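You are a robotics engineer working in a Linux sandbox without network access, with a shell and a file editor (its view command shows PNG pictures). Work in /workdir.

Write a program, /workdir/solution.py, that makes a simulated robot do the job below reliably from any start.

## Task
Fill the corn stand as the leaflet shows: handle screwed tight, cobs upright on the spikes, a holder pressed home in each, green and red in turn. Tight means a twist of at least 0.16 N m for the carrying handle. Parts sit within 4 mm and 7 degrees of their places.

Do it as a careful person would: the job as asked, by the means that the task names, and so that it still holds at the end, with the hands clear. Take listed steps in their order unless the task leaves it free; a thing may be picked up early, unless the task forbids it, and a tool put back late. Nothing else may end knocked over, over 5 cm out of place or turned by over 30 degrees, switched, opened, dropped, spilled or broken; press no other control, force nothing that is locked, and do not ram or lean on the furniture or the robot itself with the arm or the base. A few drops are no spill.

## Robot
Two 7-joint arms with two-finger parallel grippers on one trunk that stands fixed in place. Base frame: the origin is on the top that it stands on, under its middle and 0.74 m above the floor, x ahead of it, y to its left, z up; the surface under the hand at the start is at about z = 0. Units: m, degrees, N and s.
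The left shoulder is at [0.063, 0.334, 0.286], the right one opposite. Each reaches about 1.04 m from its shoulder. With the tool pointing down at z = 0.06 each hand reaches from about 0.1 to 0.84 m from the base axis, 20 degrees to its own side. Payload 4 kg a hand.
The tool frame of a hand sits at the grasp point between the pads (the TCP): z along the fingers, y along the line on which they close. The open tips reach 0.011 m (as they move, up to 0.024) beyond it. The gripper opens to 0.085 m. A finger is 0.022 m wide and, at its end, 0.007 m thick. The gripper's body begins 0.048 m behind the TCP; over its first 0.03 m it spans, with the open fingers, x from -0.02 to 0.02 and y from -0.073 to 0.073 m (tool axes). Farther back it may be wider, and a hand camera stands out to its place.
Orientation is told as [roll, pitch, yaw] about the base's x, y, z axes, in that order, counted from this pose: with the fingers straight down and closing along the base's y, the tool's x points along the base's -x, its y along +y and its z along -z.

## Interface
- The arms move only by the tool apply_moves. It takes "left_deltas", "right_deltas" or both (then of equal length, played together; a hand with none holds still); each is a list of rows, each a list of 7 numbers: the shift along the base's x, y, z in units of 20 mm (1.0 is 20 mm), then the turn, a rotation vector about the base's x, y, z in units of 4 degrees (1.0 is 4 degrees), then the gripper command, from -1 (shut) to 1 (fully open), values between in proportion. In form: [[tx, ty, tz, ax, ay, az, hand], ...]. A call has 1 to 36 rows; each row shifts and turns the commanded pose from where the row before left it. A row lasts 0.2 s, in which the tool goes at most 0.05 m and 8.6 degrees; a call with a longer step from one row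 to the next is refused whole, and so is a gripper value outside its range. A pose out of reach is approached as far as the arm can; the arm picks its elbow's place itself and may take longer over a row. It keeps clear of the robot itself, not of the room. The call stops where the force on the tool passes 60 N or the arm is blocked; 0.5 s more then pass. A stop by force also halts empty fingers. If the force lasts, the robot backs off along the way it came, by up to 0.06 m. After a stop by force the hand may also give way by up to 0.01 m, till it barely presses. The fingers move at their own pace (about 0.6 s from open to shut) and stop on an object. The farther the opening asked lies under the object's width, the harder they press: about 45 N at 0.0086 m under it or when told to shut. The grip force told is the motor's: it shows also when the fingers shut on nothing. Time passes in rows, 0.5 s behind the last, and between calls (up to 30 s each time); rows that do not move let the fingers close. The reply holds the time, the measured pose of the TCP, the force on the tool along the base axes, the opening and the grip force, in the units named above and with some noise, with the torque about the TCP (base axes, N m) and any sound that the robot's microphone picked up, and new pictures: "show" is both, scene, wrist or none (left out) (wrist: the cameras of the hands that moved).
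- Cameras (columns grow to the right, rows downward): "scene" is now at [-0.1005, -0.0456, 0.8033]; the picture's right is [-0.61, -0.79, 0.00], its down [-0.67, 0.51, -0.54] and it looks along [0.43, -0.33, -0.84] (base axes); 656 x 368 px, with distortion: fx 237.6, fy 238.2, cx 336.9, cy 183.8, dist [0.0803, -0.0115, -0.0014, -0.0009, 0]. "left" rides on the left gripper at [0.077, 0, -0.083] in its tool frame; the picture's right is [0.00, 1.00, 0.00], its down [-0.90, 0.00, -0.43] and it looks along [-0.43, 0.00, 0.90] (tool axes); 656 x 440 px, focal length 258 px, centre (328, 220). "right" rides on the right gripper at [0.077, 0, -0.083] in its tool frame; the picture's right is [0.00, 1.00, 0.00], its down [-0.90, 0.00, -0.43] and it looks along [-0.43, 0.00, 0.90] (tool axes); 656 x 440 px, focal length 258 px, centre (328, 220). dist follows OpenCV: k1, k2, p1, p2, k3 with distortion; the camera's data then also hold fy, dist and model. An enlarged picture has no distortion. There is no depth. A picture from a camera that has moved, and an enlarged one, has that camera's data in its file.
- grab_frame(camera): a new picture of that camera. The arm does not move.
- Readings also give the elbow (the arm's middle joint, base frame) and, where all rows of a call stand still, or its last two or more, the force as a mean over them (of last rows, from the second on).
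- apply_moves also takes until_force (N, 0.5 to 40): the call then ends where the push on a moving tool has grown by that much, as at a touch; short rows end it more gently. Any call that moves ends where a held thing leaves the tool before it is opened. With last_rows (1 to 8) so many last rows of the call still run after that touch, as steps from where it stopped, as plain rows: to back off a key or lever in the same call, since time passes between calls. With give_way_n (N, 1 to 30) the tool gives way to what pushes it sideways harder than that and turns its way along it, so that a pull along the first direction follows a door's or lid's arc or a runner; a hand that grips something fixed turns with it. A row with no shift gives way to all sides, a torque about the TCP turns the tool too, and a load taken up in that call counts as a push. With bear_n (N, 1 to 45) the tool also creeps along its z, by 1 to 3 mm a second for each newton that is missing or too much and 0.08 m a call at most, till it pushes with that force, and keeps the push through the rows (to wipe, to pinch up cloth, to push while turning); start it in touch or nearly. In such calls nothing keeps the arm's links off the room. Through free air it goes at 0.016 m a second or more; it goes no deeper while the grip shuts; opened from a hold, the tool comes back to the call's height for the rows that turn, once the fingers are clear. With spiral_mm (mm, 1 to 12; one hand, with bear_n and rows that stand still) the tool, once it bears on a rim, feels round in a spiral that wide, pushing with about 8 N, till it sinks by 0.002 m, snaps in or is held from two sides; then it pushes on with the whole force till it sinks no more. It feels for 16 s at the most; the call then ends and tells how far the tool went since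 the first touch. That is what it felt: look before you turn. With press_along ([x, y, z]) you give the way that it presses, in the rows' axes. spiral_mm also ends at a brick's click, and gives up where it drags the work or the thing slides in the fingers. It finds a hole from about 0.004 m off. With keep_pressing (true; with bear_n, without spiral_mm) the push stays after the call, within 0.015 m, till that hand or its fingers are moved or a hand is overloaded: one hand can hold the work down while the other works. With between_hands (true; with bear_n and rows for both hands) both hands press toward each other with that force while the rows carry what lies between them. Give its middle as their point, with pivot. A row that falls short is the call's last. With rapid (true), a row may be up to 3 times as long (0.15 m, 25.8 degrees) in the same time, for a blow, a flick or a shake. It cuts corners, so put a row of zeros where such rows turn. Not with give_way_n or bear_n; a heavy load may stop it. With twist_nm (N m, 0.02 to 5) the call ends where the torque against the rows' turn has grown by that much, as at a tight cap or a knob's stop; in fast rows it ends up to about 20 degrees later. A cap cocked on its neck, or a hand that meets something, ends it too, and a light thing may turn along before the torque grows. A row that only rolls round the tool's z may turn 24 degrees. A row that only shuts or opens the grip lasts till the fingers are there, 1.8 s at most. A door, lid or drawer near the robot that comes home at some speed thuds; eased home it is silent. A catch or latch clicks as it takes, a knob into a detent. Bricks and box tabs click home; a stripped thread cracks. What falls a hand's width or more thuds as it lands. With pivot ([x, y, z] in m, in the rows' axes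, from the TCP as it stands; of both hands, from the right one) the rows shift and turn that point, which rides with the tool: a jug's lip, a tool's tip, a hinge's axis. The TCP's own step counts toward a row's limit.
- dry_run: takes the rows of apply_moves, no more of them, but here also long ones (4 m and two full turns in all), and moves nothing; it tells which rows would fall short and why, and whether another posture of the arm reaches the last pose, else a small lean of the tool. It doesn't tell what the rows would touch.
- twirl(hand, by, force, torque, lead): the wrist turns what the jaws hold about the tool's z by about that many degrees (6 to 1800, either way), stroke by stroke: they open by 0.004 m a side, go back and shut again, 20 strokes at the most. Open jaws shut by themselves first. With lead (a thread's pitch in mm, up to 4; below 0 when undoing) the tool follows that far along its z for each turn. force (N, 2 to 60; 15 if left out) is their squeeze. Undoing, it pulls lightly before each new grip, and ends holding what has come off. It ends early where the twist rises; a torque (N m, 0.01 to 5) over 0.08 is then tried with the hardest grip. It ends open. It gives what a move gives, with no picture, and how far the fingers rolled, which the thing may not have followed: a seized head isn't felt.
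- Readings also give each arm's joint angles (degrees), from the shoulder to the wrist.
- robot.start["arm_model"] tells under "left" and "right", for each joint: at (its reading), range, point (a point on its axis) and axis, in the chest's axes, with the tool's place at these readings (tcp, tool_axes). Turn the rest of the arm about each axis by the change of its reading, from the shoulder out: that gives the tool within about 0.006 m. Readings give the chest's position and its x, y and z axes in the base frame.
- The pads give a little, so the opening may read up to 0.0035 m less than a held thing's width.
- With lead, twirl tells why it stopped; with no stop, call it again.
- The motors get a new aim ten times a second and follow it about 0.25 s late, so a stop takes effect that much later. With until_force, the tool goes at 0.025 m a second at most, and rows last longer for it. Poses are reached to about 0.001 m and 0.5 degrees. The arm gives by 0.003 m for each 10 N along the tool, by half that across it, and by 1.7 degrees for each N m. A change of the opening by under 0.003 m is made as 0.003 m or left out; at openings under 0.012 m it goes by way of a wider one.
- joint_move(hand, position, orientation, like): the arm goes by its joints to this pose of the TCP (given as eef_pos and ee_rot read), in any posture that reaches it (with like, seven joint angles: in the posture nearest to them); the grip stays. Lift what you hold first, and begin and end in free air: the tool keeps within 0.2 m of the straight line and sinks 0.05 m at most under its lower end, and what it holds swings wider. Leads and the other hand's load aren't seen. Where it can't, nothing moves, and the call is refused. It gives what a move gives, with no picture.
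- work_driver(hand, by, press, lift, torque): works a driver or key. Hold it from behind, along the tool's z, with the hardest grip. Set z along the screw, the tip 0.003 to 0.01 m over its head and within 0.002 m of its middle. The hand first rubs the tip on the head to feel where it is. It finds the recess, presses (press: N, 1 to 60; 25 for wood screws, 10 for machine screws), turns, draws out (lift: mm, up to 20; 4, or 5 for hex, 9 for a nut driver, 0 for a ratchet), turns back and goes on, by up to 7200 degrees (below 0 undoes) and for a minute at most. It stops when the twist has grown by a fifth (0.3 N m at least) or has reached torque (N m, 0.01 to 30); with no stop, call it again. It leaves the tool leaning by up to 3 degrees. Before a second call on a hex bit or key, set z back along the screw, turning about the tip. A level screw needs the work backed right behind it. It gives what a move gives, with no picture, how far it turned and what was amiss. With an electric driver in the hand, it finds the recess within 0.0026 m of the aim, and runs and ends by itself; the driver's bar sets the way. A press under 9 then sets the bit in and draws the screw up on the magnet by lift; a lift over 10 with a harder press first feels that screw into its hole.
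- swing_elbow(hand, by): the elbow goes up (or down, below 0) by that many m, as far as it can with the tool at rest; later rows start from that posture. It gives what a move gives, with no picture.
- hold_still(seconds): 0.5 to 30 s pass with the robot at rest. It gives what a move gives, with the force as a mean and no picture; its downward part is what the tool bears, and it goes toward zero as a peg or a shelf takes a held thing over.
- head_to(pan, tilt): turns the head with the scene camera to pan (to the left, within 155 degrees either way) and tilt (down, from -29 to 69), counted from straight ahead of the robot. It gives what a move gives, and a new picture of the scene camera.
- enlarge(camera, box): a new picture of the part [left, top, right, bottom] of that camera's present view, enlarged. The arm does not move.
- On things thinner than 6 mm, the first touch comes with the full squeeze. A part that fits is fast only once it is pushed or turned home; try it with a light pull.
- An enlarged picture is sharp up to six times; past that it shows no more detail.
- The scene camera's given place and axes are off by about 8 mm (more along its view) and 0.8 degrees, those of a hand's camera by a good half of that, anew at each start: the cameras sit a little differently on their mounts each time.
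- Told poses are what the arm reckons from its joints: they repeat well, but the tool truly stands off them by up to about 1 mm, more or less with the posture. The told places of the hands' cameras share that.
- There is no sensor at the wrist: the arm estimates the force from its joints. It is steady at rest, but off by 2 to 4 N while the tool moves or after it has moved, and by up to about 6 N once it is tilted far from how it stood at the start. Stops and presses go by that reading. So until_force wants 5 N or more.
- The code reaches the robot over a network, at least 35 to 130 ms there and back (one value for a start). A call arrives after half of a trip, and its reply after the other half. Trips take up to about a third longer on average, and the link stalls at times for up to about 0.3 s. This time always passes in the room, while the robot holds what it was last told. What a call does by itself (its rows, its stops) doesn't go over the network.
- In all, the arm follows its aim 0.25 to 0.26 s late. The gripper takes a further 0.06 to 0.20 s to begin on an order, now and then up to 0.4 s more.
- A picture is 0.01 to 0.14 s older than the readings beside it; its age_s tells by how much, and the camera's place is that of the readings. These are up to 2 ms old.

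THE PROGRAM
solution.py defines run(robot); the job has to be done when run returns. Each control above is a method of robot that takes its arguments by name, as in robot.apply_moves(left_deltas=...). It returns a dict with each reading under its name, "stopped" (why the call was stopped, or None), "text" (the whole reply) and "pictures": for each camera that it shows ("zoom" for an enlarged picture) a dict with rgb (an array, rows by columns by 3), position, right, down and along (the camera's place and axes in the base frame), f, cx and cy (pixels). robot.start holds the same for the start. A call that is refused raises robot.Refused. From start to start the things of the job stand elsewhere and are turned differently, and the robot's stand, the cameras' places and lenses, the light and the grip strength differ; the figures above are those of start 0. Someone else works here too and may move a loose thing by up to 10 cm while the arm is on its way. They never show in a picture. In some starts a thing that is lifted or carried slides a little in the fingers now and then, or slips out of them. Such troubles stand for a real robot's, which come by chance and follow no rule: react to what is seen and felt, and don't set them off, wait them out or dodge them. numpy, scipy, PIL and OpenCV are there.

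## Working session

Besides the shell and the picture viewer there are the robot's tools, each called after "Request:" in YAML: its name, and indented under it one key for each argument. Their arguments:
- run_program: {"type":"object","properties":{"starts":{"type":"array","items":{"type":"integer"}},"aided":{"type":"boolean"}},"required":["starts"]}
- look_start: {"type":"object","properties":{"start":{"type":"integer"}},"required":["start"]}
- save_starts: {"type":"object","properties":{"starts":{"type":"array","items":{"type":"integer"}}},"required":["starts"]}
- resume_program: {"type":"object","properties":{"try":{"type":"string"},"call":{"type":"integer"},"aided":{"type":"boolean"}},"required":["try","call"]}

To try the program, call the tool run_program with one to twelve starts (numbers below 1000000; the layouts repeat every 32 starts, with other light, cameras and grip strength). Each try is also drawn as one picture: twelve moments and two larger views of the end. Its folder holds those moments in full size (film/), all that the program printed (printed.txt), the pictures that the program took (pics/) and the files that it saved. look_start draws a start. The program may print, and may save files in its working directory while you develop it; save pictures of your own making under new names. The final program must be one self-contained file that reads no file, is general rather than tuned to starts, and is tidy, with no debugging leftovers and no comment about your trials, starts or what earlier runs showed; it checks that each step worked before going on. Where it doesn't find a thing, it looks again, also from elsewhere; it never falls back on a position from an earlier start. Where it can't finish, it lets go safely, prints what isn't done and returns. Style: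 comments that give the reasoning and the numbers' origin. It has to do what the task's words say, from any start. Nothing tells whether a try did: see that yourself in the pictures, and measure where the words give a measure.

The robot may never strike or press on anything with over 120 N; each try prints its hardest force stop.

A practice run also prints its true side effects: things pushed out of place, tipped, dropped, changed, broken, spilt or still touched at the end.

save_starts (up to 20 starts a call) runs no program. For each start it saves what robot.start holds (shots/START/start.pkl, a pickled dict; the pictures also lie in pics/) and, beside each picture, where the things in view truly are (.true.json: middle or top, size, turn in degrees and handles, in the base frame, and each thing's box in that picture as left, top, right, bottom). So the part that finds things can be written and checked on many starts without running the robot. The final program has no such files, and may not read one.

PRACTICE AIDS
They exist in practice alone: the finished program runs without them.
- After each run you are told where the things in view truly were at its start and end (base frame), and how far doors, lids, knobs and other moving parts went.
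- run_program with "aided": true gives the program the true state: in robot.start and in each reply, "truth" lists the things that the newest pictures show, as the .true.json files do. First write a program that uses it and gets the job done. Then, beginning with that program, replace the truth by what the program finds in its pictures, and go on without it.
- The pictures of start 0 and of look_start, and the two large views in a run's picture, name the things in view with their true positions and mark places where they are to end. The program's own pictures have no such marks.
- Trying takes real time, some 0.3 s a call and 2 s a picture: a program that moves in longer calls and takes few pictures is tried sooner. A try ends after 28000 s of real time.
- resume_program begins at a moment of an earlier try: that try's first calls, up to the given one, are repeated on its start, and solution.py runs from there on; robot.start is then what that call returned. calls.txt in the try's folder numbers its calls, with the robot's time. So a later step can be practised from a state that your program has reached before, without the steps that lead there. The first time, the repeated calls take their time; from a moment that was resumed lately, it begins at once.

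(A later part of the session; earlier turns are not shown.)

```bash
cd /workdir && cat src/d_room.py
```

```text
# ---------------------------------------------------------------------------------------------
# What stands where
# ---------------------------------------------------------------------------------------------
# The least match by which a thing counts as seen: about half of what the real one gives.
LEAST_MATCH = {"handle": 0.45, "cob": 0.38, "green": 0.45, "red": 0.45,
               "stand": 0.15, "tray": 0.35, "block": 0.5}
IN_SEAT = 0.25      # at a seat, a part matches by 0.4 even in glare, and an empty seat by 0.1


def blur(image, width):
    return cv2.GaussianBlur(image, (0, 0), width / CELL)


def peaks(image, least):
    """The ground points at which an image of the ground has a peak, the highest first."""
    found = (image == cv2.dilate(image, np.ones((11, 11)))) & (image > least)
    return GROUND[found][np.argsort(-image[found])]


def seen(thing):
    return thing.match > LEAST_MATCH[thing.kind]


class Room:
    """The map. A seat on the stand is named (kind of part, number of the spike)."""

    def __init__(self, shoulder):
        # The robot's own columns, with the berth that the arm gives them: two arms and the head.
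        self.columns = [prism(shoulder, 0.34, 0.06), prism(shoulder * [1, -1, 1], 0.8, 0.1),
                        prism((-0.08, 0.0), 0.9, 0.08)]
        self.shoulder = shoulder
        self.scenery = list(self.columns)
        self.bare = None        # how far round each point of the ground there is nothing but wood
        self.slabs = {}
        self.loose = []
        self.filled = []

    @property
    def stand(self):
        return self.slabs["stand"]

    def seated(self, seat):
        """The part as it is to end in a seat."""
        kind, spike = seat
        if kind == "handle":
            return Part(kind, at_height(self.stand.middle, THREAD_END), UP)
        foot = transform(self.stand.pose, SPIKE_RING * heading(45.0 * spike))
        return Part(kind, at_height(foot, PLATE_TOP + (kind != "cob") * COB_HEIGHT), UP)

    def floor(self, point):
        return max([FORMS[kind].floor for kind, slab in self.slabs.items() if slab.covers(point)],
                   default=0.0)

    def obstacles(self, part=None, filled=None):
        """All but this part as prisms, with these seats filled (or those that are by now)."""
        # A rim is of no account for a part that lies well inside it.
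        prisms = [slab.prism(FORMS[kind].floor if part and slab.covers(part.middle) else None)
                  for kind, slab in self.slabs.items()]
        if "stand" in self.slabs:
            prisms += [prism(self.seated(("cob", k)).foot, SPIKE_TOP, 0.005) for k in range(8)]
            prisms += [self.seated(seat).prism() for seat in filled or self.filled]
        prisms += [other.prism() for other in self.loose if other is not part]
        return np.array(self.scenery + prisms)

    def showing(self, views, point):
        """The views in which neither the hand nor the scenery hides a point."""
        def shows(view):
            if np.isnan(sample(view.colour, view.project(point)[None, None])).any():
                return False
            return prism_distance(self.scenery, np.linspace(point, view.eye, 60)).min() > -0.012
        return [view for view in views if shows(view)]

    def map_scenery(self, views):
        """Find the walls ahead and on the right, where the wood ends, and the leaflets."""
        self.bare = CELL * ndimage.distance_transform_edt(mosaic(views, "timber", GROUND) > 0.2)
        x, y, _ = GROUND[(self.bare > 0.04) & (GROUND[..., 0] > 0.15)].T
        ahead, right = x[y < 0].max(initial=0) + 0.03, y.min(initial=0) - 0.03
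        # The leaflet's foot is a long edge across the top, with the paper on its far side.
        form = FORMS["leaflet"]
        width = 2 * form.half[1]
        strip = cv2.blur(mosaic(views, "leaflet", GROUND), (round(width / CELL), 15))
        guesses = [Slab("leaflet", make_pose(np.eye(3), foot))
                   for foot in peaks(np.roll(strip, -8, axis=0) - np.roll(strip, 8, axis=0), 0.1)
                   if 0.3 < foot[0] < ahead - 0.1 and right + width / 2 < foot[1] < -width / 2]
        leaflet = best_fit(views, needed(guesses[:10], "leaflet"), 0.06)
        back = leaflet.middle + 0.2 * leaflet.pose[:3, 0]
        # Another job's leaflet stands in line with it, where the wood to its left ends.
        left = y[np.abs(x - leaflet.middle[0] - 0.08) < CELL].max(initial=right) + 0.03
        self.scenery = [
            *self.columns,
            prism((ahead + 1, 0.0), 2.0, half=(1.0, 3.0)),
            prism((0.0, right - 1), 2.0, half=(3.0, 1.0)),
            prism(back, form.height + 0.02, 0.005, (0.2, width / 2), bearing(leaflet.pose[:3, 0]),
                  form.slant),
            prism((back[0], left + 1), form.height + 0.02, 0.0, (0.2, 1.0), 0.0, form.slant)]

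    def place_slab(self, views, kind):
        """Search all the top that the arm works on for the stand or the tray."""
        look = mosaic(views, kind, GROUND + FORMS[kind].height * UP)
        patches = (blur(look, 0.05) - 0.7 * blur(look, 0.12)) * (norm(GROUND - self.shoulder) < 0.8)
        spots = [spot for spot in peaks(patches, 0.02) if self.showing(views, spot)][:3]
        rotations = [turn(UP, yaw) for yaw in range(0, 180, 30)]
        if kind == "stand":     # its round rim tells no turn
            rotations = [self.stand.pose[:3, :3] if kind in self.slabs else np.eye(3)]
        fits = [best_fit(self.showing(views, spot),
                         [Slab(kind, make_pose(rotation, spot)) for rotation in rotations], 0.04)
                for spot in spots]
        self.slabs[kind] = max(needed(list(filter(seen, fits)), kind), key=lambda slab: slab.match)

    def place_block(self, views):
        """Find the block by the pattern of its holes; its outline tells which way round it is."""
        guesses = [guess for view in views for guess in hole_patterns(view)
                   if self.showing([view], guess.middle)]
        fits = [fit(self.showing(views, guess.middle), guess, 0.006, finest=0.001)
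                for guess in guesses]
        scores = {block: block.match + guess.match for block, guess in zip(fits, guesses)
                  if seen(block)}
        block = max(needed(scores, "block"), key=scores.get)
        steps = np.arange(-0.006, 0.006, 0.0005)
        poses = [block.pose @ make_pose(turn(UP, yaw), (x, y, 0.0))
                 for yaw, x, y in itertools.product(np.arange(-2, 2.1, 0.5), steps, steps)]
        darkness = mosaic(self.showing(views, block.middle) or views, "dark",
                          np.array([transform(pose, BLOCK_HOLES) for pose in poses]))
        self.slabs["block"] = replace(block, pose=poses[np.argmax(darkness.sum(axis=1))])

    def map_furniture(self, views):
        self.map_scenery(views)
        self.place_slab(views, "stand")
        self.place_slab(views, "tray")
        self.place_block(views)

    def map_parts(self, views, seats):
        """Find the loose parts for those of these seats that are still empty."""
        self.loose = []
        for kind in SHAPES:
            count = sum(seat[0] == kind and seat not in self.filled for seat in seats)
            found = self.handle_on_peg(views) if count and kind == "handle" else []
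            # Most likely, a holder lies and the others stand.
            for upright in (False,) if kind in COLOURS else (True, False):
                if len(found) < count:
                    found += self.find_parts(views, kind, [upright], found)
            self.loose += found[:count]

    def handle_on_peg(self, views):
        """A list of the handle if it stands on the block, else an empty one."""
        guess = Part("handle", transform(self.slabs["block"].pose, BLOCK_PEG), UP)
        handle = fit(self.showing(views, guess.foot) or views, guess, 0.004)
        return [handle] * int(handle.match > 0.65)

    def free_spots(self):
        """Bare places on the top, the roomiest at a handy reach first."""
        spots = GROUND[::8, ::8].reshape(-1, 3)
        space = np.minimum(footprint_distance(self.obstacles(), spots).min(axis=0),
                           self.bare[::8, ::8].ravel())
        # The floor behind the arms and a board beyond the tray are of wood too.
        space[spots[:, 0] < self.shoulder[0] + 0.03] = 0
        space[spots[:, 1] > max(slab.middle[1] for slab in self.slabs.values()) + 0.1] = 0
        reach = norm((spots - self.shoulder)[:, :2])
        order = np.argsort(ramp(space, 0.1, 0.0) + 2 * np.abs(reach - 0.42))
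        return [spots[k] for k in order if space[k] > 0.04]

    def topmost(self):
        """For each spike, the kind of thing that tops it."""
        return {**dict.fromkeys(range(8), "spike"),
                **{spike: kind for kind, spike in self.filled if kind != "handle"}}

    def align_stand(self, view, stand):
        """Turn the stand till its spikes, or what tops them, agree with a view."""
        angles = np.arange(0.0, 360.0, 0.25)
        ring = transform(stand.pose, SPIKE_RING * heading(angles))[None]

        def trace(kind):
            if kind == "spike":
                band = ring + unit(ring - stand.middle) * np.arange(-4, 5)[:, None, None] * 0.0005
                return np.tanh(3 * glint(view, band + SPIKE_TOP * UP).max(axis=0))
            part = resting(kind, stand.middle, self.seated((kind, 0)).foot[2])
            return contrast(view, part, np.pad(ring[0] - stand.middle, ((0, 0), (0, 3))), 0.002)

        kinds = self.topmost()
        traces = {kind: trace(kind) for kind in set(kinds.values())}
        score = sum(np.roll(traces[kinds[spike]], -spike * len(angles) // 8) for spike in kinds)
        # Of turns that look alike, the smallest keeps the spikes' numbers.
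        best = np.argmax(score - np.abs(wrap(angles)) / 45)
        return replace(stand, pose=stand.pose @ make_pose(turn(UP, angles[best]), np.zeros(3)))

    def landmarks(self, view):
        """Where the spikes, or what tops them, are mapped and where they show: (count, 2, 3)."""
        pairs = []
        for spike, kind in self.topmost().items():
            if kind == "spike":
                tip = at_height(self.seated(("cob", spike)).foot, SPIKE_TOP)
                pairs += [(tip, point) for point in spike_tip(view, tip)]
            else:
                part = self.seated((kind, spike))
                found = fit([view], part, 0.006)
                pairs += [(part.foot, found.foot)] * int(found.match > IN_SEAT)
        return np.reshape(pairs, (-1, 2, 3))

    def measure_stand(self, view):
        """Map the stand by a view from above: roughly by its rim, then by its landmarks.

        Gives whether most of these then agree.
        """
        before = self.stand
        self.slabs["stand"] = self.align_stand(view, fit([view], before, 0.012))
        mapped, shown = np.moveaxis(self.landmarks(view), 1, 0)

        def motion(x):
            return turn_about(self.stand.middle, turn(UP, x[2]), [x[0], x[1], 0.0])

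        if len(mapped) >= 5:
            x = least_squares(lambda x: (transform(motion(x), mapped) - shown).ravel() / 0.0005,
                              np.zeros(3), loss="soft_l1", x_scale="jac").x
            if np.sum(norm(transform(motion(x), mapped) - shown) < 0.002) >= 5:
                self.slabs["stand"] = self.stand.moved(motion(x))
                return True
        self.slabs["stand"] = before
        return False

    def shows_filled(self, view, seat):
        """Whether a view from above shows the part within 3 mm of its place; the task allows 4."""
        wanted = self.seated(seat)
        found = fit([view], wanted, 0.006)
        return found.match > IN_SEAT and norm(found.foot - wanted.foot) < 0.003

    def is_stuck(self, part):
        """Whether a holder stands beside the block's holes, so with its pin in the wood."""
        holes = transform(self.slabs["block"].pose, BLOCK_HOLES)
        return (part.kind in COLOURS and part.upright and self.slabs["block"].covers(part.foot)
                and norm((holes - part.foot)[:, :2]).min() > 0.003)     # the holes' radius

    def hints(self, view, kind, upright):
        """Pixels that may show such a part, and how far over its floor that spot is."""
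        height = BELLY[kind] if upright else SHAPES[kind][0][0]
        if kind == "cob" and upright:
            height = COB_HEIGHT
        pixels = view.project(GROUND + height * UP)

        def look(name, width):
            return blur(np.nan_to_num(sample(view.looks[name], pixels)), width)

        if kind == "handle":
            spots = peaks(look("pale", 0.03) - look("pale", 0.009), 0.12)
        elif kind == "cob" and upright:
            spots = peaks((look("pale", 0.006) - look("pale", 0.011)) * look("cob", 0.01) ** 2, 0.01)
        else:
            spots = peaks(look(kind, 0.7 * SHAPES[kind][0][0]), 0.3)
        return view.project(spots + height * UP), height

    def find_parts(self, views, kind, attitudes=(True, False), besides=()):
        """The parts of a kind that aren't on the map, upright or lying, the best match first."""
        known = [*map(self.seated, self.filled), *self.loose, *besides]
        found = []
        for upright, view in itertools.product(attitudes, views):
            pixels, height = self.hints(view, kind, upright)
            for pixel in pixels:
                taken = view.mask([part.surface() for part in (*known, *found)], 3)
                if sample(np.float32(taken), pixel[None, None]).item() != 0:
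                    continue
                guesses = self.guesses(view, pixel, kind, height, upright)
                spot = guesses[0].foot + BELLY[kind] * guesses[0].axis
                showing = self.showing(views, spot)
                if view not in showing:
                    continue
                part = best_fit(showing, guesses, 0.012)
                if seen(part) and all(norm(part.middle - other.middle) > 1.4 * part.radius
                                      for other in (*known, *found)):
                    found.append(part)
        return sorted(found, key=lambda part: -part.match)

    def guesses(self, view, pixel, kind, height, upright):
        """The ways in which a part may rest where a pixel shows it."""
        floor = self.floor(view.on_level(pixel, height + 0.012))
        spot = view.on_level(pixel, height + floor)
        if upright:
            return [resting(kind, spot, floor)]
        directions = {"handle": range(0, 360, 15), "cob": range(0, 360, 30)}
        guesses = [resting(kind, spot, floor, d) for d in directions.get(kind, range(0, 360, 45))]
        # A holder can also stand, with its pin in one of the block's holes.
        top = FORMS["block"].floor
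        spot = view.on_level(pixel, top + BELLY[kind])
        if kind in COLOURS and self.floor(spot) == top:
            guesses.append(resting(kind, spot, top))
        return guesses


def hole_patterns(view):
    """The block where a view shows its holes best, once for each way round."""
    def best(yaw):
        cells = np.round(BLOCK_HOLES @ turn(UP, yaw).T / CELL).astype(int)
        score = sum(np.roll(specks, -cell[:2], axis=(0, 1)) for cell in cells).ravel()
        pose = make_pose(turn(UP, yaw), GROUND.reshape(-1, 3)[score.argmax()])
        return Slab("block", pose, score.max())

    pixels = view.project(GROUND + FORMS["block"].height * UP)
    dark = np.nan_to_num(sample(view.looks["dark"], pixels))
    specks = np.clip(dark - cv2.medianBlur(dark, 5), -0.2, 0.2)
    # Print has darker specks than the holes are, but no calm wood round them.
    specks = np.minimum(blur(specks, 0.002), 0.08) - blur(np.abs(specks), 0.012)
    return [max(map(best, range(first, first + 180, 2)), key=lambda slab: slab.match)
            for first in (0, 180)]


def glint(view, points):
    """How much each point of a grid shines out of its surroundings, as a spike's flat tip does."""
    size = 0.0008 * view.scale(points.mean(axis=(0, 1)))
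    near, wide = (cv2.GaussianBlur(view.colour[..., 1], (0, 0), k * size) for k in (0.8, 2.0))
    return np.nan_to_num(sample(np.log(near / wide), view.project(points)))


def spike_tip(view, near):
    """A list of the spike's tip that shows within 5 mm of a point, empty if none does."""
    points = near + np.moveaxis(np.mgrid[-50:51, -50:51, 0:1], 0, -1)[:, :, 0] * 0.0001
    shine = glint(view, points)
    if shine.max() < 0.1:
        return []
    weights = np.maximum(shine - 0.7 * shine.max(), 0)
    return [np.average(points.reshape(-1, 3), axis=0, weights=weights.ravel())]


def calibrate(views, stand):
    """Find the camera's mount, with the stand's place, from where several views show the spikes.

    Gives the mount, the stand and the typical miss that is left (m).
    """
    tips = SPIKE_RING * heading(np.arange(8) * 45.0) + SPIKE_TOP * UP
    hub = FORMS["stand"].height * UP
    sightings = []
    for view in views:
        # The rim takes up most of a view's error, which leaves each tip close to its place.
        local = fit([view], stand, 0.03, shifts=(EX, EY, UP))
        found = [(transform(local.pose, hub), hub)] * int(seen(local))
        for tip in tips if view.scale(stand.middle) > 1000 else ():
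            found += [(point, tip) for point in spike_tip(view, transform(local.pose, tip))]
        sightings += [(view.told, unit(point - view.eye) @ view.pose[:3, :3], target)
                      for point, target in found]
    if len(sightings) < 24:
        raise Trouble("the spikes don't show")
    told, rays, targets = map(np.array, zip(*sightings))

    def unpack(x):
        return (make_pose(cv2.Rodrigues(x[3:6])[0], x[:3]),
                stand.pose @ make_pose(turn(UP, x[8]), [x[6], x[7], 0.0]))

    def misses(x):
        mount, pose = unpack(x)
        eyes = told @ mount
        return np.cross(transform(pose, targets) - eyes[:, :3, 3],
                        np.einsum("nij,nj->ni", eyes[:, :3, :3], rays))

    # A sighting is good to 0.4 pixels; the mount is said to be off by some 5 mm (more along the
    # view) and half a degree.
    error = 0.0015 * norm(told[:, :3, 3] - stand.middle)[:, None]
    spread = np.array([0.005, 0.005, 0.01, 0.008, 0.008, 0.008])
    x = least_squares(lambda x: np.append(misses(x) / error, x[:6] / spread), np.zeros(9),
                      loss="soft_l1", x_scale="jac").x
    mount, pose = unpack(x)
    return mount, replace(stand, pose=pose), np.median(norm(misses(x)))
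```

```bash
cd /workdir && cat src/f_job.py
```

```text
# ---------------------------------------------------------------------------------------------
# The job
# ---------------------------------------------------------------------------------------------
HANDLE_SEAT = ("handle", 0)
COB_SEATS = [("cob", spike) for spike in range(8)]
HOLDER_SEATS = [(COLOURS[spike % 2], spike) for spike in range(8)]
ALL_SEATS = [HANDLE_SEAT, *COB_SEATS, *HOLDER_SEATS]

TOUCH = 9.0         # N: about twice the error of the force reading while the tool moves
TWIST = 0.26        # N m: the 0.16 asked for, with room for the error of that reading
# N, rising till a snap is heard: push fits take up to 45, but more than needed only slides the pads.
PUSHES = {"handle": [6], "cob": [20], "green": range(15, 46, 6), "red": range(15, 46, 6)}
# A part that is stopped higher over its place than this has missed the bore: the stud, the spike
# and the pin stand 11, 31 and 16 mm high.
MISSED = {"handle": 0.0095, "cob": 0.028, "green": 0.013, "red": 0.013}


def around(thing, margin):
    """Points that frame a thing with a level margin."""
    return np.array([thing.surface() + margin * way for way in (EX, EY, -EX, -EY)])


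class Job:
    def __init__(self, robot):
        self.robot = robot
        self.arm = Arm(robot, "right")
        self.kinematics = Kinematics(robot.start)
        self.room = Room(self.kinematics.shoulder)
        self.planner = Planner(self.kinematics, self.room)
        self.camera = Camera()
        self.first_view = self.view_of(robot.start["pictures"]["right"])
        self.calibrated = False
        self.held = None        # the part in the fingers, in the tool frame
        self.origin = None      # that part as it was before it was taken
        self.grasp = None       # and the stop at which it was
        self.unloaded = 0.0     # what the upward force read in free air before the last descent

    # ---- Moving ------------------------------------------------------------------------------
    def check_hold(self, stopped=None):
        if self.held and ("left the tool" in (stopped or "") or self.arm.opening < 0.008):
            kind, self.held = self.held.kind, None
            raise Trouble(f"the {kind} part slipped out of the fingers")

    def check_arrival(self, stopped, within=0.004):
        self.check_hold(stopped)
        if stopped or norm(difference(self.arm.aim, self.arm.pose)[0]) > within:
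            self.arm.aim = self.arm.pose
            raise Trouble(stopped or "the arm fell short")

    def is_over(self, stop, rise=RISE):
        """Whether only a small correction is left to the pose over a stop."""
        shift, _ = difference(self.arm.aim, shifted(stop.pose, rise * UP))
        return norm(shift) < 0.02 and np.abs(stop.posture - self.arm.joints).max() < 20

    def swing(self, start, posture, goal=None):
        """Go from one posture to the next by the joints; goal is the exact pose, if that matters."""
        goal = self.kinematics.forward(posture)[0] if goal is None else goal
        try:
            self.check_arrival(self.arm.swing(goal, posture), 0.02)
        except self.robot.Refused:
            # It may refuse to pass the straight wrist. That stretch is narrowed down to a line.
            if np.abs(posture - start).max() < 12:
                self.check_arrival(self.arm.line(goal, 0.015), 0.02)
            else:
                self.swing(start, (start + posture) / 2)
                self.swing((start + posture) / 2, posture, goal)

    def travel(self, stop, rise=RISE):
        """Go to the pose over a stop."""
        goal, start = shifted(stop.pose, rise * UP), self.arm.joints
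        if self.is_over(stop, rise):
            return self.check_arrival(self.arm.line(goal))
        for posture in self.planner.route(start, stop.posture, self.arm.opening, self.held)[:-1]:
            self.swing(start, posture)
            start = posture
        self.swing(start, stop.posture, goal)
        self.check_arrival(None)

    def lower(self, goal):
        """Go down to a pose, slowly at the end; gives how far over it a touch ended the move."""
        def touches():
            # The force reading can jump in free air, but hardly twice at one height or thrice.
            return len(stops) > 2 or len(stops) == 2 and stops[0] - stops[1] < 0.003

        stops, self.unloaded = [], self.arm.force[2]
        for pose, step in ((shifted(goal, 0.02 * UP), 0.005), (goal, 0.002)):
            while pose[2, 3] < self.arm.aim[2, 3] and not touches():
                stopped = self.arm.line(pose, step, until_force=TOUCH)
                self.check_hold(stopped)
                if stopped:
                    stops.append(self.arm.pose[2, 3])
        return self.arm.pose[2, 3] - goal[2, 3]

    def rise(self, height=RISE):
        self.check_arrival(self.arm.line(shifted(self.arm.aim, height * UP), 0.012))

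    def press(self, forces):
        """Push straight down with these forces, then ease off till the hand barely presses."""
        still = np.zeros(3)
        for force in forces:
            if not self.arm.snapped:
                self.arm.rows(still, still, 6, bear_n=force, press_along=[0, 0, -1])
        for _ in range(5):
            load = self.arm.force[2] - self.unloaded
            if load < 6:
                break
            # The arm gives by 0.15 to 0.3 mm for each newton, so this never turns into a pull.
            self.arm.rows(0.00015 * load * UP, still, 2)
        self.arm.aim = self.arm.pose

    def let_go(self, opening):
        self.held = None
        self.arm.grip(opening)
        self.rise()

    def park_left_arm(self):
        """Fold the left arm over its own base, above everything on the top and out of the way."""
        left = Arm(self.robot, "left")
        base = self.kinematics.shoulder * [1, -1, 0]
        rotation, position = left.aim[:3, :3], left.aim[:3, 3]
        swung = turn(UP, 20 - bearing(position - base)) @ rotation
        for goal in (make_pose(rotation, at_height(position, 0.38)),
                     make_pose(swung, at_height(base + 0.36 * heading(20), 0.38))):
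            if left.line(goal, 0.045) or norm(difference(goal, left.pose)[0]) > 0.05:
                raise Trouble("the left arm is not out of the way")

    # ---- Looking -----------------------------------------------------------------------------
    def view_of(self, picture):
        return View(self.camera, picture, self.arm.pose, self.arm.opening)

    def look(self, points=None):
        """A picture of the hand camera: whole, or enlarged to these points."""
        if points is None:
            return self.view_of(self.robot.grab_frame(camera="right")["pictures"]["right"])
        # The camera rides on the tool, so any earlier view tells where in the picture a point is.
        first = self.first_view
        pixels = first.project(transform(first.tool @ np.linalg.inv(self.arm.pose),
                                         points.reshape(-1, 3)))
        box = np.clip([pixels.min(axis=0) - 12, pixels.max(axis=0) + 12], 0, first.size[::-1])
        reply = self.robot.enlarge(camera="right", box=box.astype(int).ravel().tolist())
        return self.view_of(reply["pictures"]["zoom"])

    def survey(self):
        """Pictures of the whole top from an arc over it; each repeat is from other places."""
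        self.arm.grip(FULLY_OPEN)
        repeat = self.planner.failures
        sides = np.array([50, 20, -10, -40, -65, -90]) + 11 * (repeat % 2)
        radius = (0.46, 0.46, 0.54, 0.36)[repeat % 4]
        places = list(zip(sides, itertools.cycle((10, 25))))
        views = []
        for side, lean in places[::1 if self.arm.joints[0] > -20 else -1]:
            rotation = leaning(side, lean)
            eye = at_height(self.kinematics.shoulder + radius * heading(side), 0.5)
            place = Stop(make_pose(rotation, eye - rotation @ CAMERA_AT), FULLY_OPEN, 0.0)
            stop = self.planner.choose([place], self.room.obstacles(), HANGING, 0.0)
            if stop:
                self.travel(stop, 0.0)
                views.append(self.look())
        return views

    def map_room(self):
        """Find everything anew. The first time, the camera has to be calibrated for it."""
        views = self.survey()
        if not self.calibrated:
            self.camera.balance(views)
            self.room.map_furniture(views)
            self.room.map_parts(views, ALL_SEATS[:1])
            self.calibrate_camera(views)
        self.room.map_furniture(views)
        self.room.map_parts(views, ALL_SEATS)
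        self.inspect_stand()

    def calibrate_camera(self, survey):
        """Look at the stand from all round; near views tell the camera's place, far ones its turn."""
        stand, close = self.room.stand, []
        outward = bearing(stand.middle - self.kinematics.shoulder)
        for side, slant, nearest in ((-110, 15, 0.26), (-50, -10, 0.26), (0, 20, 0.38),
                                     (50, -10, 0.26), (110, 15, 0.26)):
            sides = outward + side + np.array([0, -15, 15])
            stops = (self.planner.viewpoint(stand.middle, self.arm.joints, None, sides, slant,
                                            nearest + more) for more in (0.0, 0.05, 0.1, 0.15))
            stop = next(filter(None, stops), None)
            if stop:
                self.travel(stop, 0.0)
                close.append(self.look(stand.surface()))
        farthest = max(needed(close, "view of the stand"), key=lambda view: view.eye[2])
        local = fit([farthest], stand, 0.03, shifts=(EX, EY, UP))
        yaw = wrap(bearing(self.room.align_stand(farthest, local).pose[:3, 0]), 45)
        stand = replace(stand, pose=make_pose(turn(UP, yaw), stand.middle))
        # The second round finds the spikes that the first one took for hidden by the fingers.
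        for _ in range(2):
            self.camera.mount, stand, miss = calibrate(
                close + self.room.showing(survey, stand.middle), stand)
            for view in close + survey:
                view.forget()
        if miss > 0.0008:
            self.camera.mount = np.eye(4)
            raise Trouble("the views of the stand disagree")
        self.room.slabs["stand"], self.calibrated = stand, True

    def inspect_stand(self):
        """Measure the stand from straight above; gives that view."""
        for _ in range(3):
            stand = self.room.stand
            stop = self.planner.viewpoint(stand.middle, self.arm.joints, self.held)
            self.travel(needed(stop, "view of the stand"), 0.0)
            view = self.look(around(stand, 0.015))
            if self.room.measure_stand(view):
                return view
            self.room.place_slab([self.look()], "stand")
        raise Trouble("the stand doesn't show")

    def review(self, *seats):
        """Look whether seats are filled, and map them so; gives the empty ones."""
        others = [seat for seat in self.room.filled if seat not in seats]
        self.room.filled = others + list(seats)     # till that is known, the arm keeps off them
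        view = self.inspect_stand()
        empty = [seat for seat in seats if not self.room.shows_filled(view, seat)]
        self.room.filled = others + [seat for seat in seats if seat not in empty]
        return empty

    def look_again(self, part):
        """Measure a loose part from just over it."""
        view = self.look(around(part, 0.02))
        if part.kind == "handle":
            # Its knob has the block's colour from here, so this view only tells that it is there.
            found = replace(part, match=fit([view], part, 0.002).match)
        else:
            found = best_fit([view], [part], 0.009)
        if not seen(found):
            raise Trouble(f"the {part.kind} part is not where it was seen")
        self.room.loose[self.room.loose.index(part)] = found
        return found

    def measure_held(self):
        """See how the part sits in the fingers. It can slide and swivel only along the pads."""
        part = self.held.moved(self.arm.pose)
        view = self.look(around(part, 0.012))
        across = view.tool[:3, 1]
        # One view hardly tells distance, so it is fitted along one line only. Those that are
        # carried upright slide along their axes; a holder is seen nearly from its top.
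        slide = unit(np.cross(across, part.middle - view.eye)) if part.kind in COLOURS else part.axis
        pads = transform(view.tool, (tip_reach(view.opening) - 0.015) * UP)
        found = fit([view], part, 0.009, shifts=[slide], spins=[across], pivot=pads)
        # Unless it has slid, where it was gripped tells its place better than this one view does.
        if seen(found) and norm(found.nose - part.nose) > 0.002:
            self.held = found.moved(np.linalg.inv(view.tool))

    def stand_in_place(self):
        """Whether the stand shows where it is mapped, as far as it can be seen from here."""
        pairs = self.room.landmarks(self.look(around(self.room.stand, 0.03)))
        return np.sum(norm(pairs[:, 0] - pairs[:, 1]) < 0.0025) > len(pairs) / 2

    def close_views(self, point, size):
        """Enlarged pictures of what lies within size of a point, from three slants."""
        views, sides = [], range(0, 360, 30)
        for slant in (0, -15, 15):
            stop = self.planner.viewpoint(point, self.arm.joints, None, sides, slant)
            if stop:
                self.travel(stop, 0.0)
                views.append(self.look(point + size * heading(np.arange(0, 360, 30))))
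                sides = [bearing(stop.pose[:3, 0])]
        return views

    def find_near(self, part):
        """Put a part on the map that is about here."""
        self.travel(needed(self.planner.viewpoint(part.middle, self.arm.joints, None), "view"), 0.0)
        found = self.room.find_parts([self.look(around(part, 0.06))], part.kind, [part.upright])
        self.room.loose.append(needed(found, "part where it was put down")[0])
        return found[0]

    # ---- Handling ----------------------------------------------------------------------------
    def take_hold(self, grasp):
        self.arm.jaws = grasp.opening
        self.travel(grasp)
        if self.lower(grasp.pose) > 0.002:
            raise Trouble("the hand met something on its way down")
        self.arm.grip(0.0)

    def pick(self, part, plan):
        """Take a part up, with the grasp that plan gives for it as it is seen last."""
        grasp = needed(plan(part), "grasp")
        for _ in range(3):
            self.arm.grip(grasp.opening)
            self.travel(grasp)
            part = self.look_again(part)
            grasp = needed(plan(part), "grasp")
            if self.is_over(grasp):
                break
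        self.take_hold(grasp)
        # The pads have centred the part and turned it square to them.
        held, flat = part.moved(np.linalg.inv(self.arm.pose)), np.array([1, 0, 1])
        self.held = replace(held, foot=held.foot * flat, axis=unit(held.axis * flat))
        self.origin, self.grasp = part, grasp
        self.room.loose.remove(part)
        self.check_hold()
        self.rise()
        return part

    def put_down(self, stop):
        self.travel(stop)
        self.lower(stop.pose)
        self.let_go(stop.opening)

    def shift(self, part):
        """Put a part on a free spot: upright if it can stand there, else lying. Gives it anew."""
        def plan_upright(part):
            return self.planner.take(part, spot, self.arm.joints)

        spot = needed(self.room.free_spots(), "free spot")[0]
        if part.kind not in COLOURS and (part.upright or plan_upright(part)):
            self.pick(part, plan_upright)
            stop = self.planner.set_down(self.held, spot, self.arm.joints, self.room.obstacles())
        else:
            part = self.pick(part, lambda part: self.planner.shifting(part, self.arm.joints))
            stop = self.planner.lay_down(part, self.grasp, self.arm.joints)
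        self.put_down(needed(stop, "free spot"))
        return self.find_near(part.moved(stop.pose @ np.linalg.inv(self.grasp.pose)))

    def fetch(self, seat):
        """Take up the handiest part for a seat, by way of a free spot where that is safer."""
        def plan(part):
            if part.upright or kind != "handle":
                return self.planner.take(part, self.room.seated(seat).foot, self.arm.joints)

        def detour(part):
            if part.upright:
                return DETOUR + self.planner.awkwardness(part)
            return DETOUR + cost_of(self.planner.shifting(part, self.arm.joints))

        kind, least = seat[0], self.planner.difficulty(seat)
        parts = needed([part for part in self.room.loose if part.kind == kind], kind + " part")
        direct = {part: cost_of(plan(part)) for part in parts}
        part = min(parts, key=direct.get)
        if direct[part] > least + DETOUR:
            other = min(parts, key=detour)
            if direct[part] > least + detour(other):
                part = self.shift(other)
        self.pick(part, plan)
        if abs(self.arm.opening - WIDTH[kind]) > 0.004:
            raise Trouble(f"the {kind} part sits askew in the fingers")

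    def insert(self, seat):
        """Carry the held part over its seat and lower it into the mouth; gives the hand's stop."""
        def go_over():
            stop = self.planner.set_down(self.held, self.room.seated(seat).foot, self.arm.joints,
                                         self.room.obstacles())
            self.travel(needed(stop, "way into the seat"))
            return stop

        kind = seat[0]
        for attempt in range(3):
            stop = go_over()
            if attempt or not self.stand_in_place():
                self.inspect_stand()
                stop = go_over()
            if attempt or kind != "cob":    # a cob finds its spike from 5 mm off
                self.measure_held()
                stop = go_over()
            if self.lower(stop.pose) < MISSED[kind]:
                self.held = None
                return stop
            self.rise(stop.pose[2, 3] + RISE - self.arm.aim[2, 3])
        raise Trouble(f"the {kind} part doesn't go into its seat")

    def screw_tight(self):
        """Turn the handle till the twist is there. Its thread is about four turns long."""
        for _ in range(5):
            self.arm.reading = self.robot.twirl(hand="right", by=720, force=30, torque=TWIST,
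                                                lead=THREAD_PITCH_MM)
            self.arm.aim, self.arm.jaws = self.arm.pose, self.arm.opening
            if "torque asked" in self.arm.reading["text"]:
                return
        raise Trouble("the handle doesn't get tight")

    # ---- The steps ---------------------------------------------------------------------------
    def fill(self, seat):
        """Bring a part of the right kind into a seat, make it fast, and see that it is there."""
        kind, again = seat[0], seat in self.room.filled
        self.arm.snapped = False
        if again:
            # An attempt that was broken off has left the part there, but maybe not fast.
            self.room.filled.remove(seat)
            stop = self.planner.choose(seating_grasps(self.room.seated(seat)),
                                       self.room.obstacles(), self.arm.joints)
            self.arm.grip(needed(stop, "grasp").opening)
            self.take_hold(stop)
        else:
            for part in list(self.room.loose):
                if self.planner.hems_in(seat, part):
                    self.shift(part)
            self.fetch(seat)
            stop = self.insert(seat)
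        self.press(PUSHES[kind])
        if kind == "handle":
            self.screw_tight()
        self.let_go(stop.opening)
        if kind in COLOURS and not (self.arm.snapped or again):
            raise Trouble(f"the {kind} holder didn't snap home")
        if self.review(seat):
            raise Trouble(f"the {kind} part doesn't show in its seat")

    def back_off(self):
        """Get the hand clear and empty; what it still holds goes back where it was taken."""
        if not self.held:
            self.arm.grip(max(self.arm.jaws, min(self.arm.opening + 0.008, FULLY_OPEN)))
        self.arm.line(shifted(self.arm.aim, np.clip(0.3 - self.arm.aim[2, 3], 0, RISE) * UP), 0.012)
        if self.held and self.arm.opening > 0.008:
            upright = self.origin.upright and self.planner.set_down(
                self.held, self.origin.foot, self.arm.joints, self.room.obstacles(self.origin))
            self.put_down(upright or self.grasp)
        self.held = None

    def persist(self, seat=None):
        """Map the room or fill a seat; after any trouble, back off, look anew and try again."""
        for self.planner.failures in range(8):
            try:
                if self.planner.failures:
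                    self.back_off()
                    if seat:
                        self.review(seat)
                if self.planner.failures or not seat:
                    self.map_room()
                return seat and self.fill(seat)
            except (Trouble, self.robot.Refused) as trouble:
                print("Trouble:", trouble)
        raise Trouble("giving up")

    def work(self):
        self.park_left_arm()
        self.persist()
        for seats in ([HANDLE_SEAT], COB_SEATS, HOLDER_SEATS):
            for seat in self.planner.order(seats):
                self.persist(seat)


def run(robot):
    job = Job(robot)
    try:
        job.work()
        print("Done.")
    except Trouble as trouble:
        print("Not done:", trouble, [seat for seat in ALL_SEATS if seat not in job.room.filled])
```

```bash
cd /workdir && cat src/e_plan.py
```

```text
# ---------------------------------------------------------------------------------------------
# Planning
# ---------------------------------------------------------------------------------------------
RISE = 0.09         # the hand comes and goes straight from this high: a cob then clears the others
SKIM = 0.001        # the least height of a fingertip over the floor; poses are good to 1 mm
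WIDTH = {"handle": 0.0314, "cob": 0.042, "green": 0.0156, "red": 0.0156}

# A pose in which the hand works, with its opening, how much it is disliked, and the joint angles
# at RISE over it.
Stop = namedtuple("Stop", "pose opening cost posture", defaults=[None])
DETOUR = 2.0        # putting a part down on the way costs as much as a gap of 4 mm round the hand
HANGING = np.array([0.0, 8.0, 0.0, 92.0, 0.0, 80.0, 0.0])       # the tool down, 0.34 m up
TUCKED = (-14.0, 0.0, 132.0)    # the wrist high and close in, with room to bend over the other way


def cost_of(stop):
    return stop.cost if stop else np.inf


def pinch(rotation, point, width, inset, edge=0.0):
    """The pose that has a point between the pads: inset behind the tips, edge along the tool's x."""
    return make_pose(rotation, point - rotation @ [edge, 0.0, tip_reach(width) - inset])


def over_floor(pose, floor, width, opening):
    """The pose, raised till the fingertips clear the floor all the way from open to shut."""
    corners = np.array([(x, side * (gap / 2 + 0.007), tip_reach(gap)) for x in (-PAD_HALF, PAD_HALF)
                        for side in (-1, 1) for gap in (width, opening)])
    return shifted(pose, max(floor + SKIM - transform(pose, corners)[:, 2].min(), 0.0) * UP)


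def lying_grasp(part, rotation, opening):
    """The pose that takes a lying part across its body."""
    width = WIDTH[part.kind]
    if part.kind in COLOURS:
        # A corner of the pads goes 7 mm past the axis, and their edge stays 7 mm from the foot:
        # pads that caught the wider flange would let the holder swivel.
        along = rotation[:, 2] @ part.axis
        down = unit(rotation[:, 2] - along * part.axis)
        square = rotation[:, 2] @ down
        corner = 0.007 + (2 * PAD_HALF * square if along < 0 else 0.0137 * along / square)
        pose = pinch(rotation, part.foot + corner * part.axis + 0.007 * down, width, 0.0,
                     np.sign(rotation[:, 0] @ down) * PAD_HALF)
    else:
        height = 0.05 if part.kind == "cob" else BELLY["handle"]
        pose = pinch(rotation, part.foot + height * part.axis, width, 0.012)
    return over_floor(pose, part.foot[2] - part.shape[0][0], width, opening)


def seating_grasps(part):
    """The grasps from which a part can be set down upright."""
    width = WIDTH[part.kind]
    opening = width + 0.016
    if not part.upright:
        # What the hand does not lean here, it must lean at the seat; a third here suits both.
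        return [Stop(lying_grasp(part, leaning(bearing(part.axis), -lean), opening), opening,
                     abs(lean - 33) / 12) for lean in range(10, 51, 5)]
    # The pads cover the part's top end. Only a hand straight over the handle can screw it in.
    height, inset, leans = {
        "handle": (BELLY["handle"], 0.019, [0]),
        "cob": (0.053, 0.015, [0, 20, -20, 35, 50, 65]),
    }.get(part.kind, (0.023, 0.011, [0, 20, 40]))
    point = part.foot + height * part.axis
    return [Stop(pinch(leaning(side, lean), point, width, inset), opening, abs(lean - 5) / 20)
            for lean in leans for side in range(0, 360, 15)]


def shifting_grasps(part):
    """The grasps that are only good for laying a lying part down elsewhere.

    Wedged against something, it may leave room for the fingers only aslant or end to end.
    """
    def spanning(side, lean, edge, least):
        rotation = leaning(direction + side, lean)
        centre = (part.nose + part.top) / 2 if least > width else part.middle
        across = (points - centre) @ rotation[:, 1]
        opening = min(np.ptp(across) + 0.008, FULLY_OPEN)
        pose = pinch(rotation, centre + rotation[:, 1] * (across.max() + across.min()) / 2, least,
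                     0.015, edge)
        return over_floor(pose, part.foot[2] - part.shape[0][0], least, opening), opening

    width, direction = WIDTH[part.kind], bearing(part.axis)
    points = np.vstack([*part.surface(), part.nose])
    grasps, opening = [], 2 * part.radius + 0.007
    for side, lean, roll in itertools.product((0, 180), range(-45, 46, 15), (-10, 0, 10)):
        rotation = turn(heading(direction), roll) @ leaning(direction + side, lean)
        grasps.append(Stop(lying_grasp(part, rotation, opening), opening,
                           abs(lean) / 30 + abs(roll) / 5))
    if part.kind == "handle":       # it is longer than the hand opens
        return grasps
    length = norm(part.top - part.nose)
    for side, lean in itertools.product((0, 180), (0, -20, 20, -35, 35)):
        for skew in (-45, -30, -15, 15, 30, 45):
            grasps.append(Stop(*spanning(side + skew, lean, 0.0, width), 3 + abs(lean) / 15))
        for skew, edge in itertools.product(range(-20, 21, 5), np.arange(-3, 4) * 0.002):
            # How far from the middle of its pad the worse of the two ends meets it.
            off = abs(edge) + length / 2 * abs(np.sin(np.radians(skew)))
            if off < PAD_HALF and abs(lean) < 30:
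                grasps.append(Stop(*spanning(side + 90 + skew, lean, edge, length - 0.004),
                                   3 + abs(lean) / 10 + 3 * (off / PAD_HALF) ** 2))
    return grasps


def setting(held, foot, side):
    """The pose that has the held part upright at a place, with the camera toward a bearing."""
    rotation = leaning(side, np.degrees(np.arctan2(held.axis[0], -held.axis[2])))
    return make_pose(rotation, foot - rotation @ held.foot)


class Planner:
    """Chooses grasps, postures and ways that the arm reaches and that keep off the room."""

    def __init__(self, kinematics, room):
        self.kinematics, self.room = kinematics, room
        self.failures = 0       # of the step in hand; they make the choice stray from the best

    def clearance(self, obstacles, q, opening, held=None):
        """The least gap between the obstacles and the hand, what it holds and the forearm."""
        pose, elbow, wrist = self.kinematics.forward(q)
        spine = np.linspace(pose[:3, 3], wrist, 8)
        gap = prism_distance(obstacles, np.linspace(wrist, elbow, 6)).min() - 0.07
        local = hand_points(round(opening * 1000))
        if held:
            local = np.vstack([local, held.points()])
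            spine = np.vstack([spine, transform(pose, held.nose)])
        points = transform(pose, local)
        near = obstacles[prism_distance(obstacles, spine).min(axis=1) < 0.14]
        gaps = prism_distance(near, points).min(axis=0, initial=0.04)
        # The fingertips may skim the table. The rest needs a berth that grows with its distance
        # from them, as errors of angle do.
        distance = norm(local - 0.02 * UP)
        gaps = np.minimum(gaps, points[:, 2] + 0.01) - 0.04 * np.maximum(distance - 0.03, 0)
        return min(gap, gaps.min())

    def usable(self, stop, obstacles, rise=RISE):
        """The stop in each posture that reaches it from above, dearer if it is tight or cramped."""
        for q in self.kinematics.postures(stop.pose):
            above = self.kinematics.continued(q, shifted(stop.pose, rise * UP))
            # With the wrist nearly straight, the tool can't follow a line.
            if above is None or min(abs(q[5]), abs(above[5])) < 10 or q[5] * above[5] < 0:
                continue
            gap = min(self.clearance(obstacles, at, stop.opening) for at in (q, above))
            if gap > 0.0005:
                spare = np.min([(at - self.kinematics.low, self.kinematics.high - at)
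                                for at in (q, above)])
                cost = stop.cost + 6 * ramp(gap, 0.010, 0.0) ** 2 + ramp(spare, 10, 0)
                yield stop._replace(cost=cost, posture=above)

    def best(self, stops, joints):
        """The cheapest stop, counting the way to it, or None."""
        def price(stop):
            return (stop.cost + np.abs(stop.posture - joints).max() / 120
                    + max(self.failures - 1, 0) * chance.random())

        chance = np.random.default_rng(self.failures)
        return min(stops, key=price, default=None)

    def choose(self, stops, obstacles, joints, rise=RISE):
        """The best of these stops that is usable, or None."""
        ways = []
        for stop in sorted(stops, key=cost_of):
            if stop.cost < min(map(cost_of, ways), default=np.inf) + 2:
                ways += self.usable(stop, obstacles, rise)
        return self.best(ways, joints)

    def set_down(self, held, foot, joints, obstacles):
        """How to set a held part upright at a place and let go of it, or None."""
        stops = [Stop(setting(held, foot, side), WIDTH[held.kind] + 0.010, 0.0)
                 for side in range(0, 360, 10)]
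        return self.choose(stops, obstacles, joints)

    def take(self, part, foot, joints):
        """How to take a part so that it can be set upright at a place, or None."""
        obstacles = self.room.obstacles(part)
        endings, options = {}, []
        for grasp in seating_grasps(part):
            for stop in self.usable(grasp, obstacles):
                held = part.moved(np.linalg.inv(stop.pose))
                lean = round(held.axis[0], 2)
                if lean not in endings:
                    endings[lean] = self.set_down(held, foot, joints, obstacles)
                if endings[lean]:
                    options.append(stop._replace(cost=stop.cost + endings[lean].cost))
        return self.best(options, joints)

    def difficulty(self, seat, filled=None):
        """What it costs to fill a seat among the filled ones, with a part that lies quite free."""
        part = resting(seat[0], np.zeros(3), 0.0, 0.0 if seat[0] in COLOURS else None)
        obstacles, least = self.room.obstacles(None, filled), np.inf
        for cost, pose in sorted({g.cost: g.pose for g in seating_grasps(part)}.items()):
            if cost < least:
                stop = self.set_down(part.moved(np.linalg.inv(pose)), self.room.seated(seat).foot,
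                                     HANGING, obstacles)
                least = min(least, cost + cost_of(stop))
        return least

    def order(self, seats):
        """The order in which to fill seats: last is the one that its neighbours hinder least."""
        rest, order = list(seats), []
        while rest:
            order.insert(0, min(rest, key=lambda seat: self.difficulty(
                seat, [other for other in rest if other != seat] + self.room.filled)))
            rest.remove(order[0])
        return order

    def awkwardness(self, part, filled=None):
        """The cost of the best grasp from which a part could be seated."""
        return cost_of(self.choose(seating_grasps(part), self.room.obstacles(part, filled), HANGING))

    def shifting(self, part, joints, filled=None):
        """How to take a lying part in any way at all, or None."""
        return self.choose(shifting_grasps(part), self.room.obstacles(part, filled), joints)

    def hems_in(self, seat, part):
        """Whether filling a seat would make it hard to get at a lying part."""
        def effort(filled):
            direct = self.awkwardness(part, filled)
            if direct < DETOUR:
                return direct
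            return min(direct, DETOUR + cost_of(self.shifting(part, HANGING, filled)))

        if part.upright or norm(part.middle - self.room.seated(seat).foot) > 0.2:
            return False
        later = effort(self.room.filled + [seat])
        return later > 2 * DETOUR and later > effort(self.room.filled) + 0.5

    def lay_down(self, part, grasp, joints):
        """Where to lay a part, as it lay in this grasp, so that it is easy to seat; or None."""
        obstacles, options = self.room.obstacles(), []
        below = at_height(part.middle, part.foot[2] - part.shape[0][0])
        for spot, yaw in itertools.product(self.room.free_spots()[:12], range(0, 360, 30)):
            motion = turn_about(below, turn(UP, yaw), spot - below)
            stops = list(self.usable(grasp._replace(pose=motion @ grasp.pose, cost=0.0), obstacles))
            later = self.awkwardness(part.moved(motion), ALL_SEATS) if stops else np.inf
            options += [stop._replace(cost=stop.cost + 2 * later) for stop in stops if later < 3]
        return self.best(options, joints)

    def viewpoint(self, point, joints, held, sides=range(0, 360, 30), slant=0.0, distance=0.36):
        """Where to look down on a point, so that it shows well above the fingers, or None."""
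        stops = []
        for side, extra in itertools.product(sides, (0, 10, -10, 20, -20, 30)):
            rotation = leaning(side, slant + extra + 10)
            eye = point - distance * leaning(side, slant + extra)[:, 2]
            stops.append(Stop(make_pose(rotation, eye - rotation @ CAMERA_AT), FULLY_OPEN,
                              abs(extra) / 10))
        obstacles = self.room.obstacles()
        ways = [way for stop in stops for way in self.usable(stop, obstacles, 0.0)
                if self.clearance(obstacles, way.posture, FULLY_OPEN, held) > 0.015]
        return self.best(ways, joints)

    def route(self, start, goal, opening, held):
        """Postures that lead from one to the other clear of the room: direct, or by higher ones."""
        def raised(q, height):
            above = self.kinematics.continued(q, shifted(self.kinematics.forward(q)[0], height * UP))
            return [] if above is None else [above]

        def high(q):
            tucked = np.array([q[0], *TUCKED, *q[4:]])
            return [[top] for top in (*np.linspace(q, tucked, 5)[1:], (q[0], *HANGING[1:6], q[6]))]

        @lru_cache(maxsize=None)
        def effort(a, b):
            # Seconds at 20 degrees a second; a part is carried by a short and low way, too.
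            length = norm(np.diff(self.kinematics.track(a, b), axis=0)).sum()
            return 0.5 + np.abs(np.subtract(b, a)).max() / 20 + 20 * length * bool(held)

        @lru_cache(maxsize=None)
        def clear(a, b):
            path = np.linspace(a, b, int(np.abs(np.subtract(b, a)).max() / 3) + 2)
            return all(self.clearance(obstacles, q, opening, held) > berth for q in path)

        obstacles = self.room.obstacles()
        berth = min(0.02, *(self.clearance(obstacles, q, opening, held) - 0.003 for q in (start, goal)))
        leaving, arriving = ([[], raised(q, 0.07), raised(q, 0.15)]
                             + [raised(q, 0.07) + top for top in high(q)] for q in (start, goal))
        ways = [list(map(tuple, (start, *a, *b, *c[::-1], goal))) for a, b, c
                in itertools.product(leaving, [[], *high((start + goal) / 2)], arriving)]
        for way in sorted(ways, key=lambda way: sum(map(effort, way, way[1:]))):
            if all(map(clear, way, way[1:])):
                return [q for a, b in zip(way, way[1:]) for q in self.legs(np.array(a), np.array(b))]
        raise Trouble("no clear way for the arm")

    def legs(self, start, goal):
        """Halve a move by the joints till it neither bulges nor sags more than the robot allows."""
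        track = self.kinematics.track(start, goal)
        bulge = norm(track - np.linspace(track[0], track[-1], len(track))).max()
        if bulge < 0.12 and track[:, 2].min() > track[[0, -1], 2].min() - 0.025:
            return [goal]
        return self.legs(start, (start + goal) / 2) + self.legs((start + goal) / 2, goal)
```

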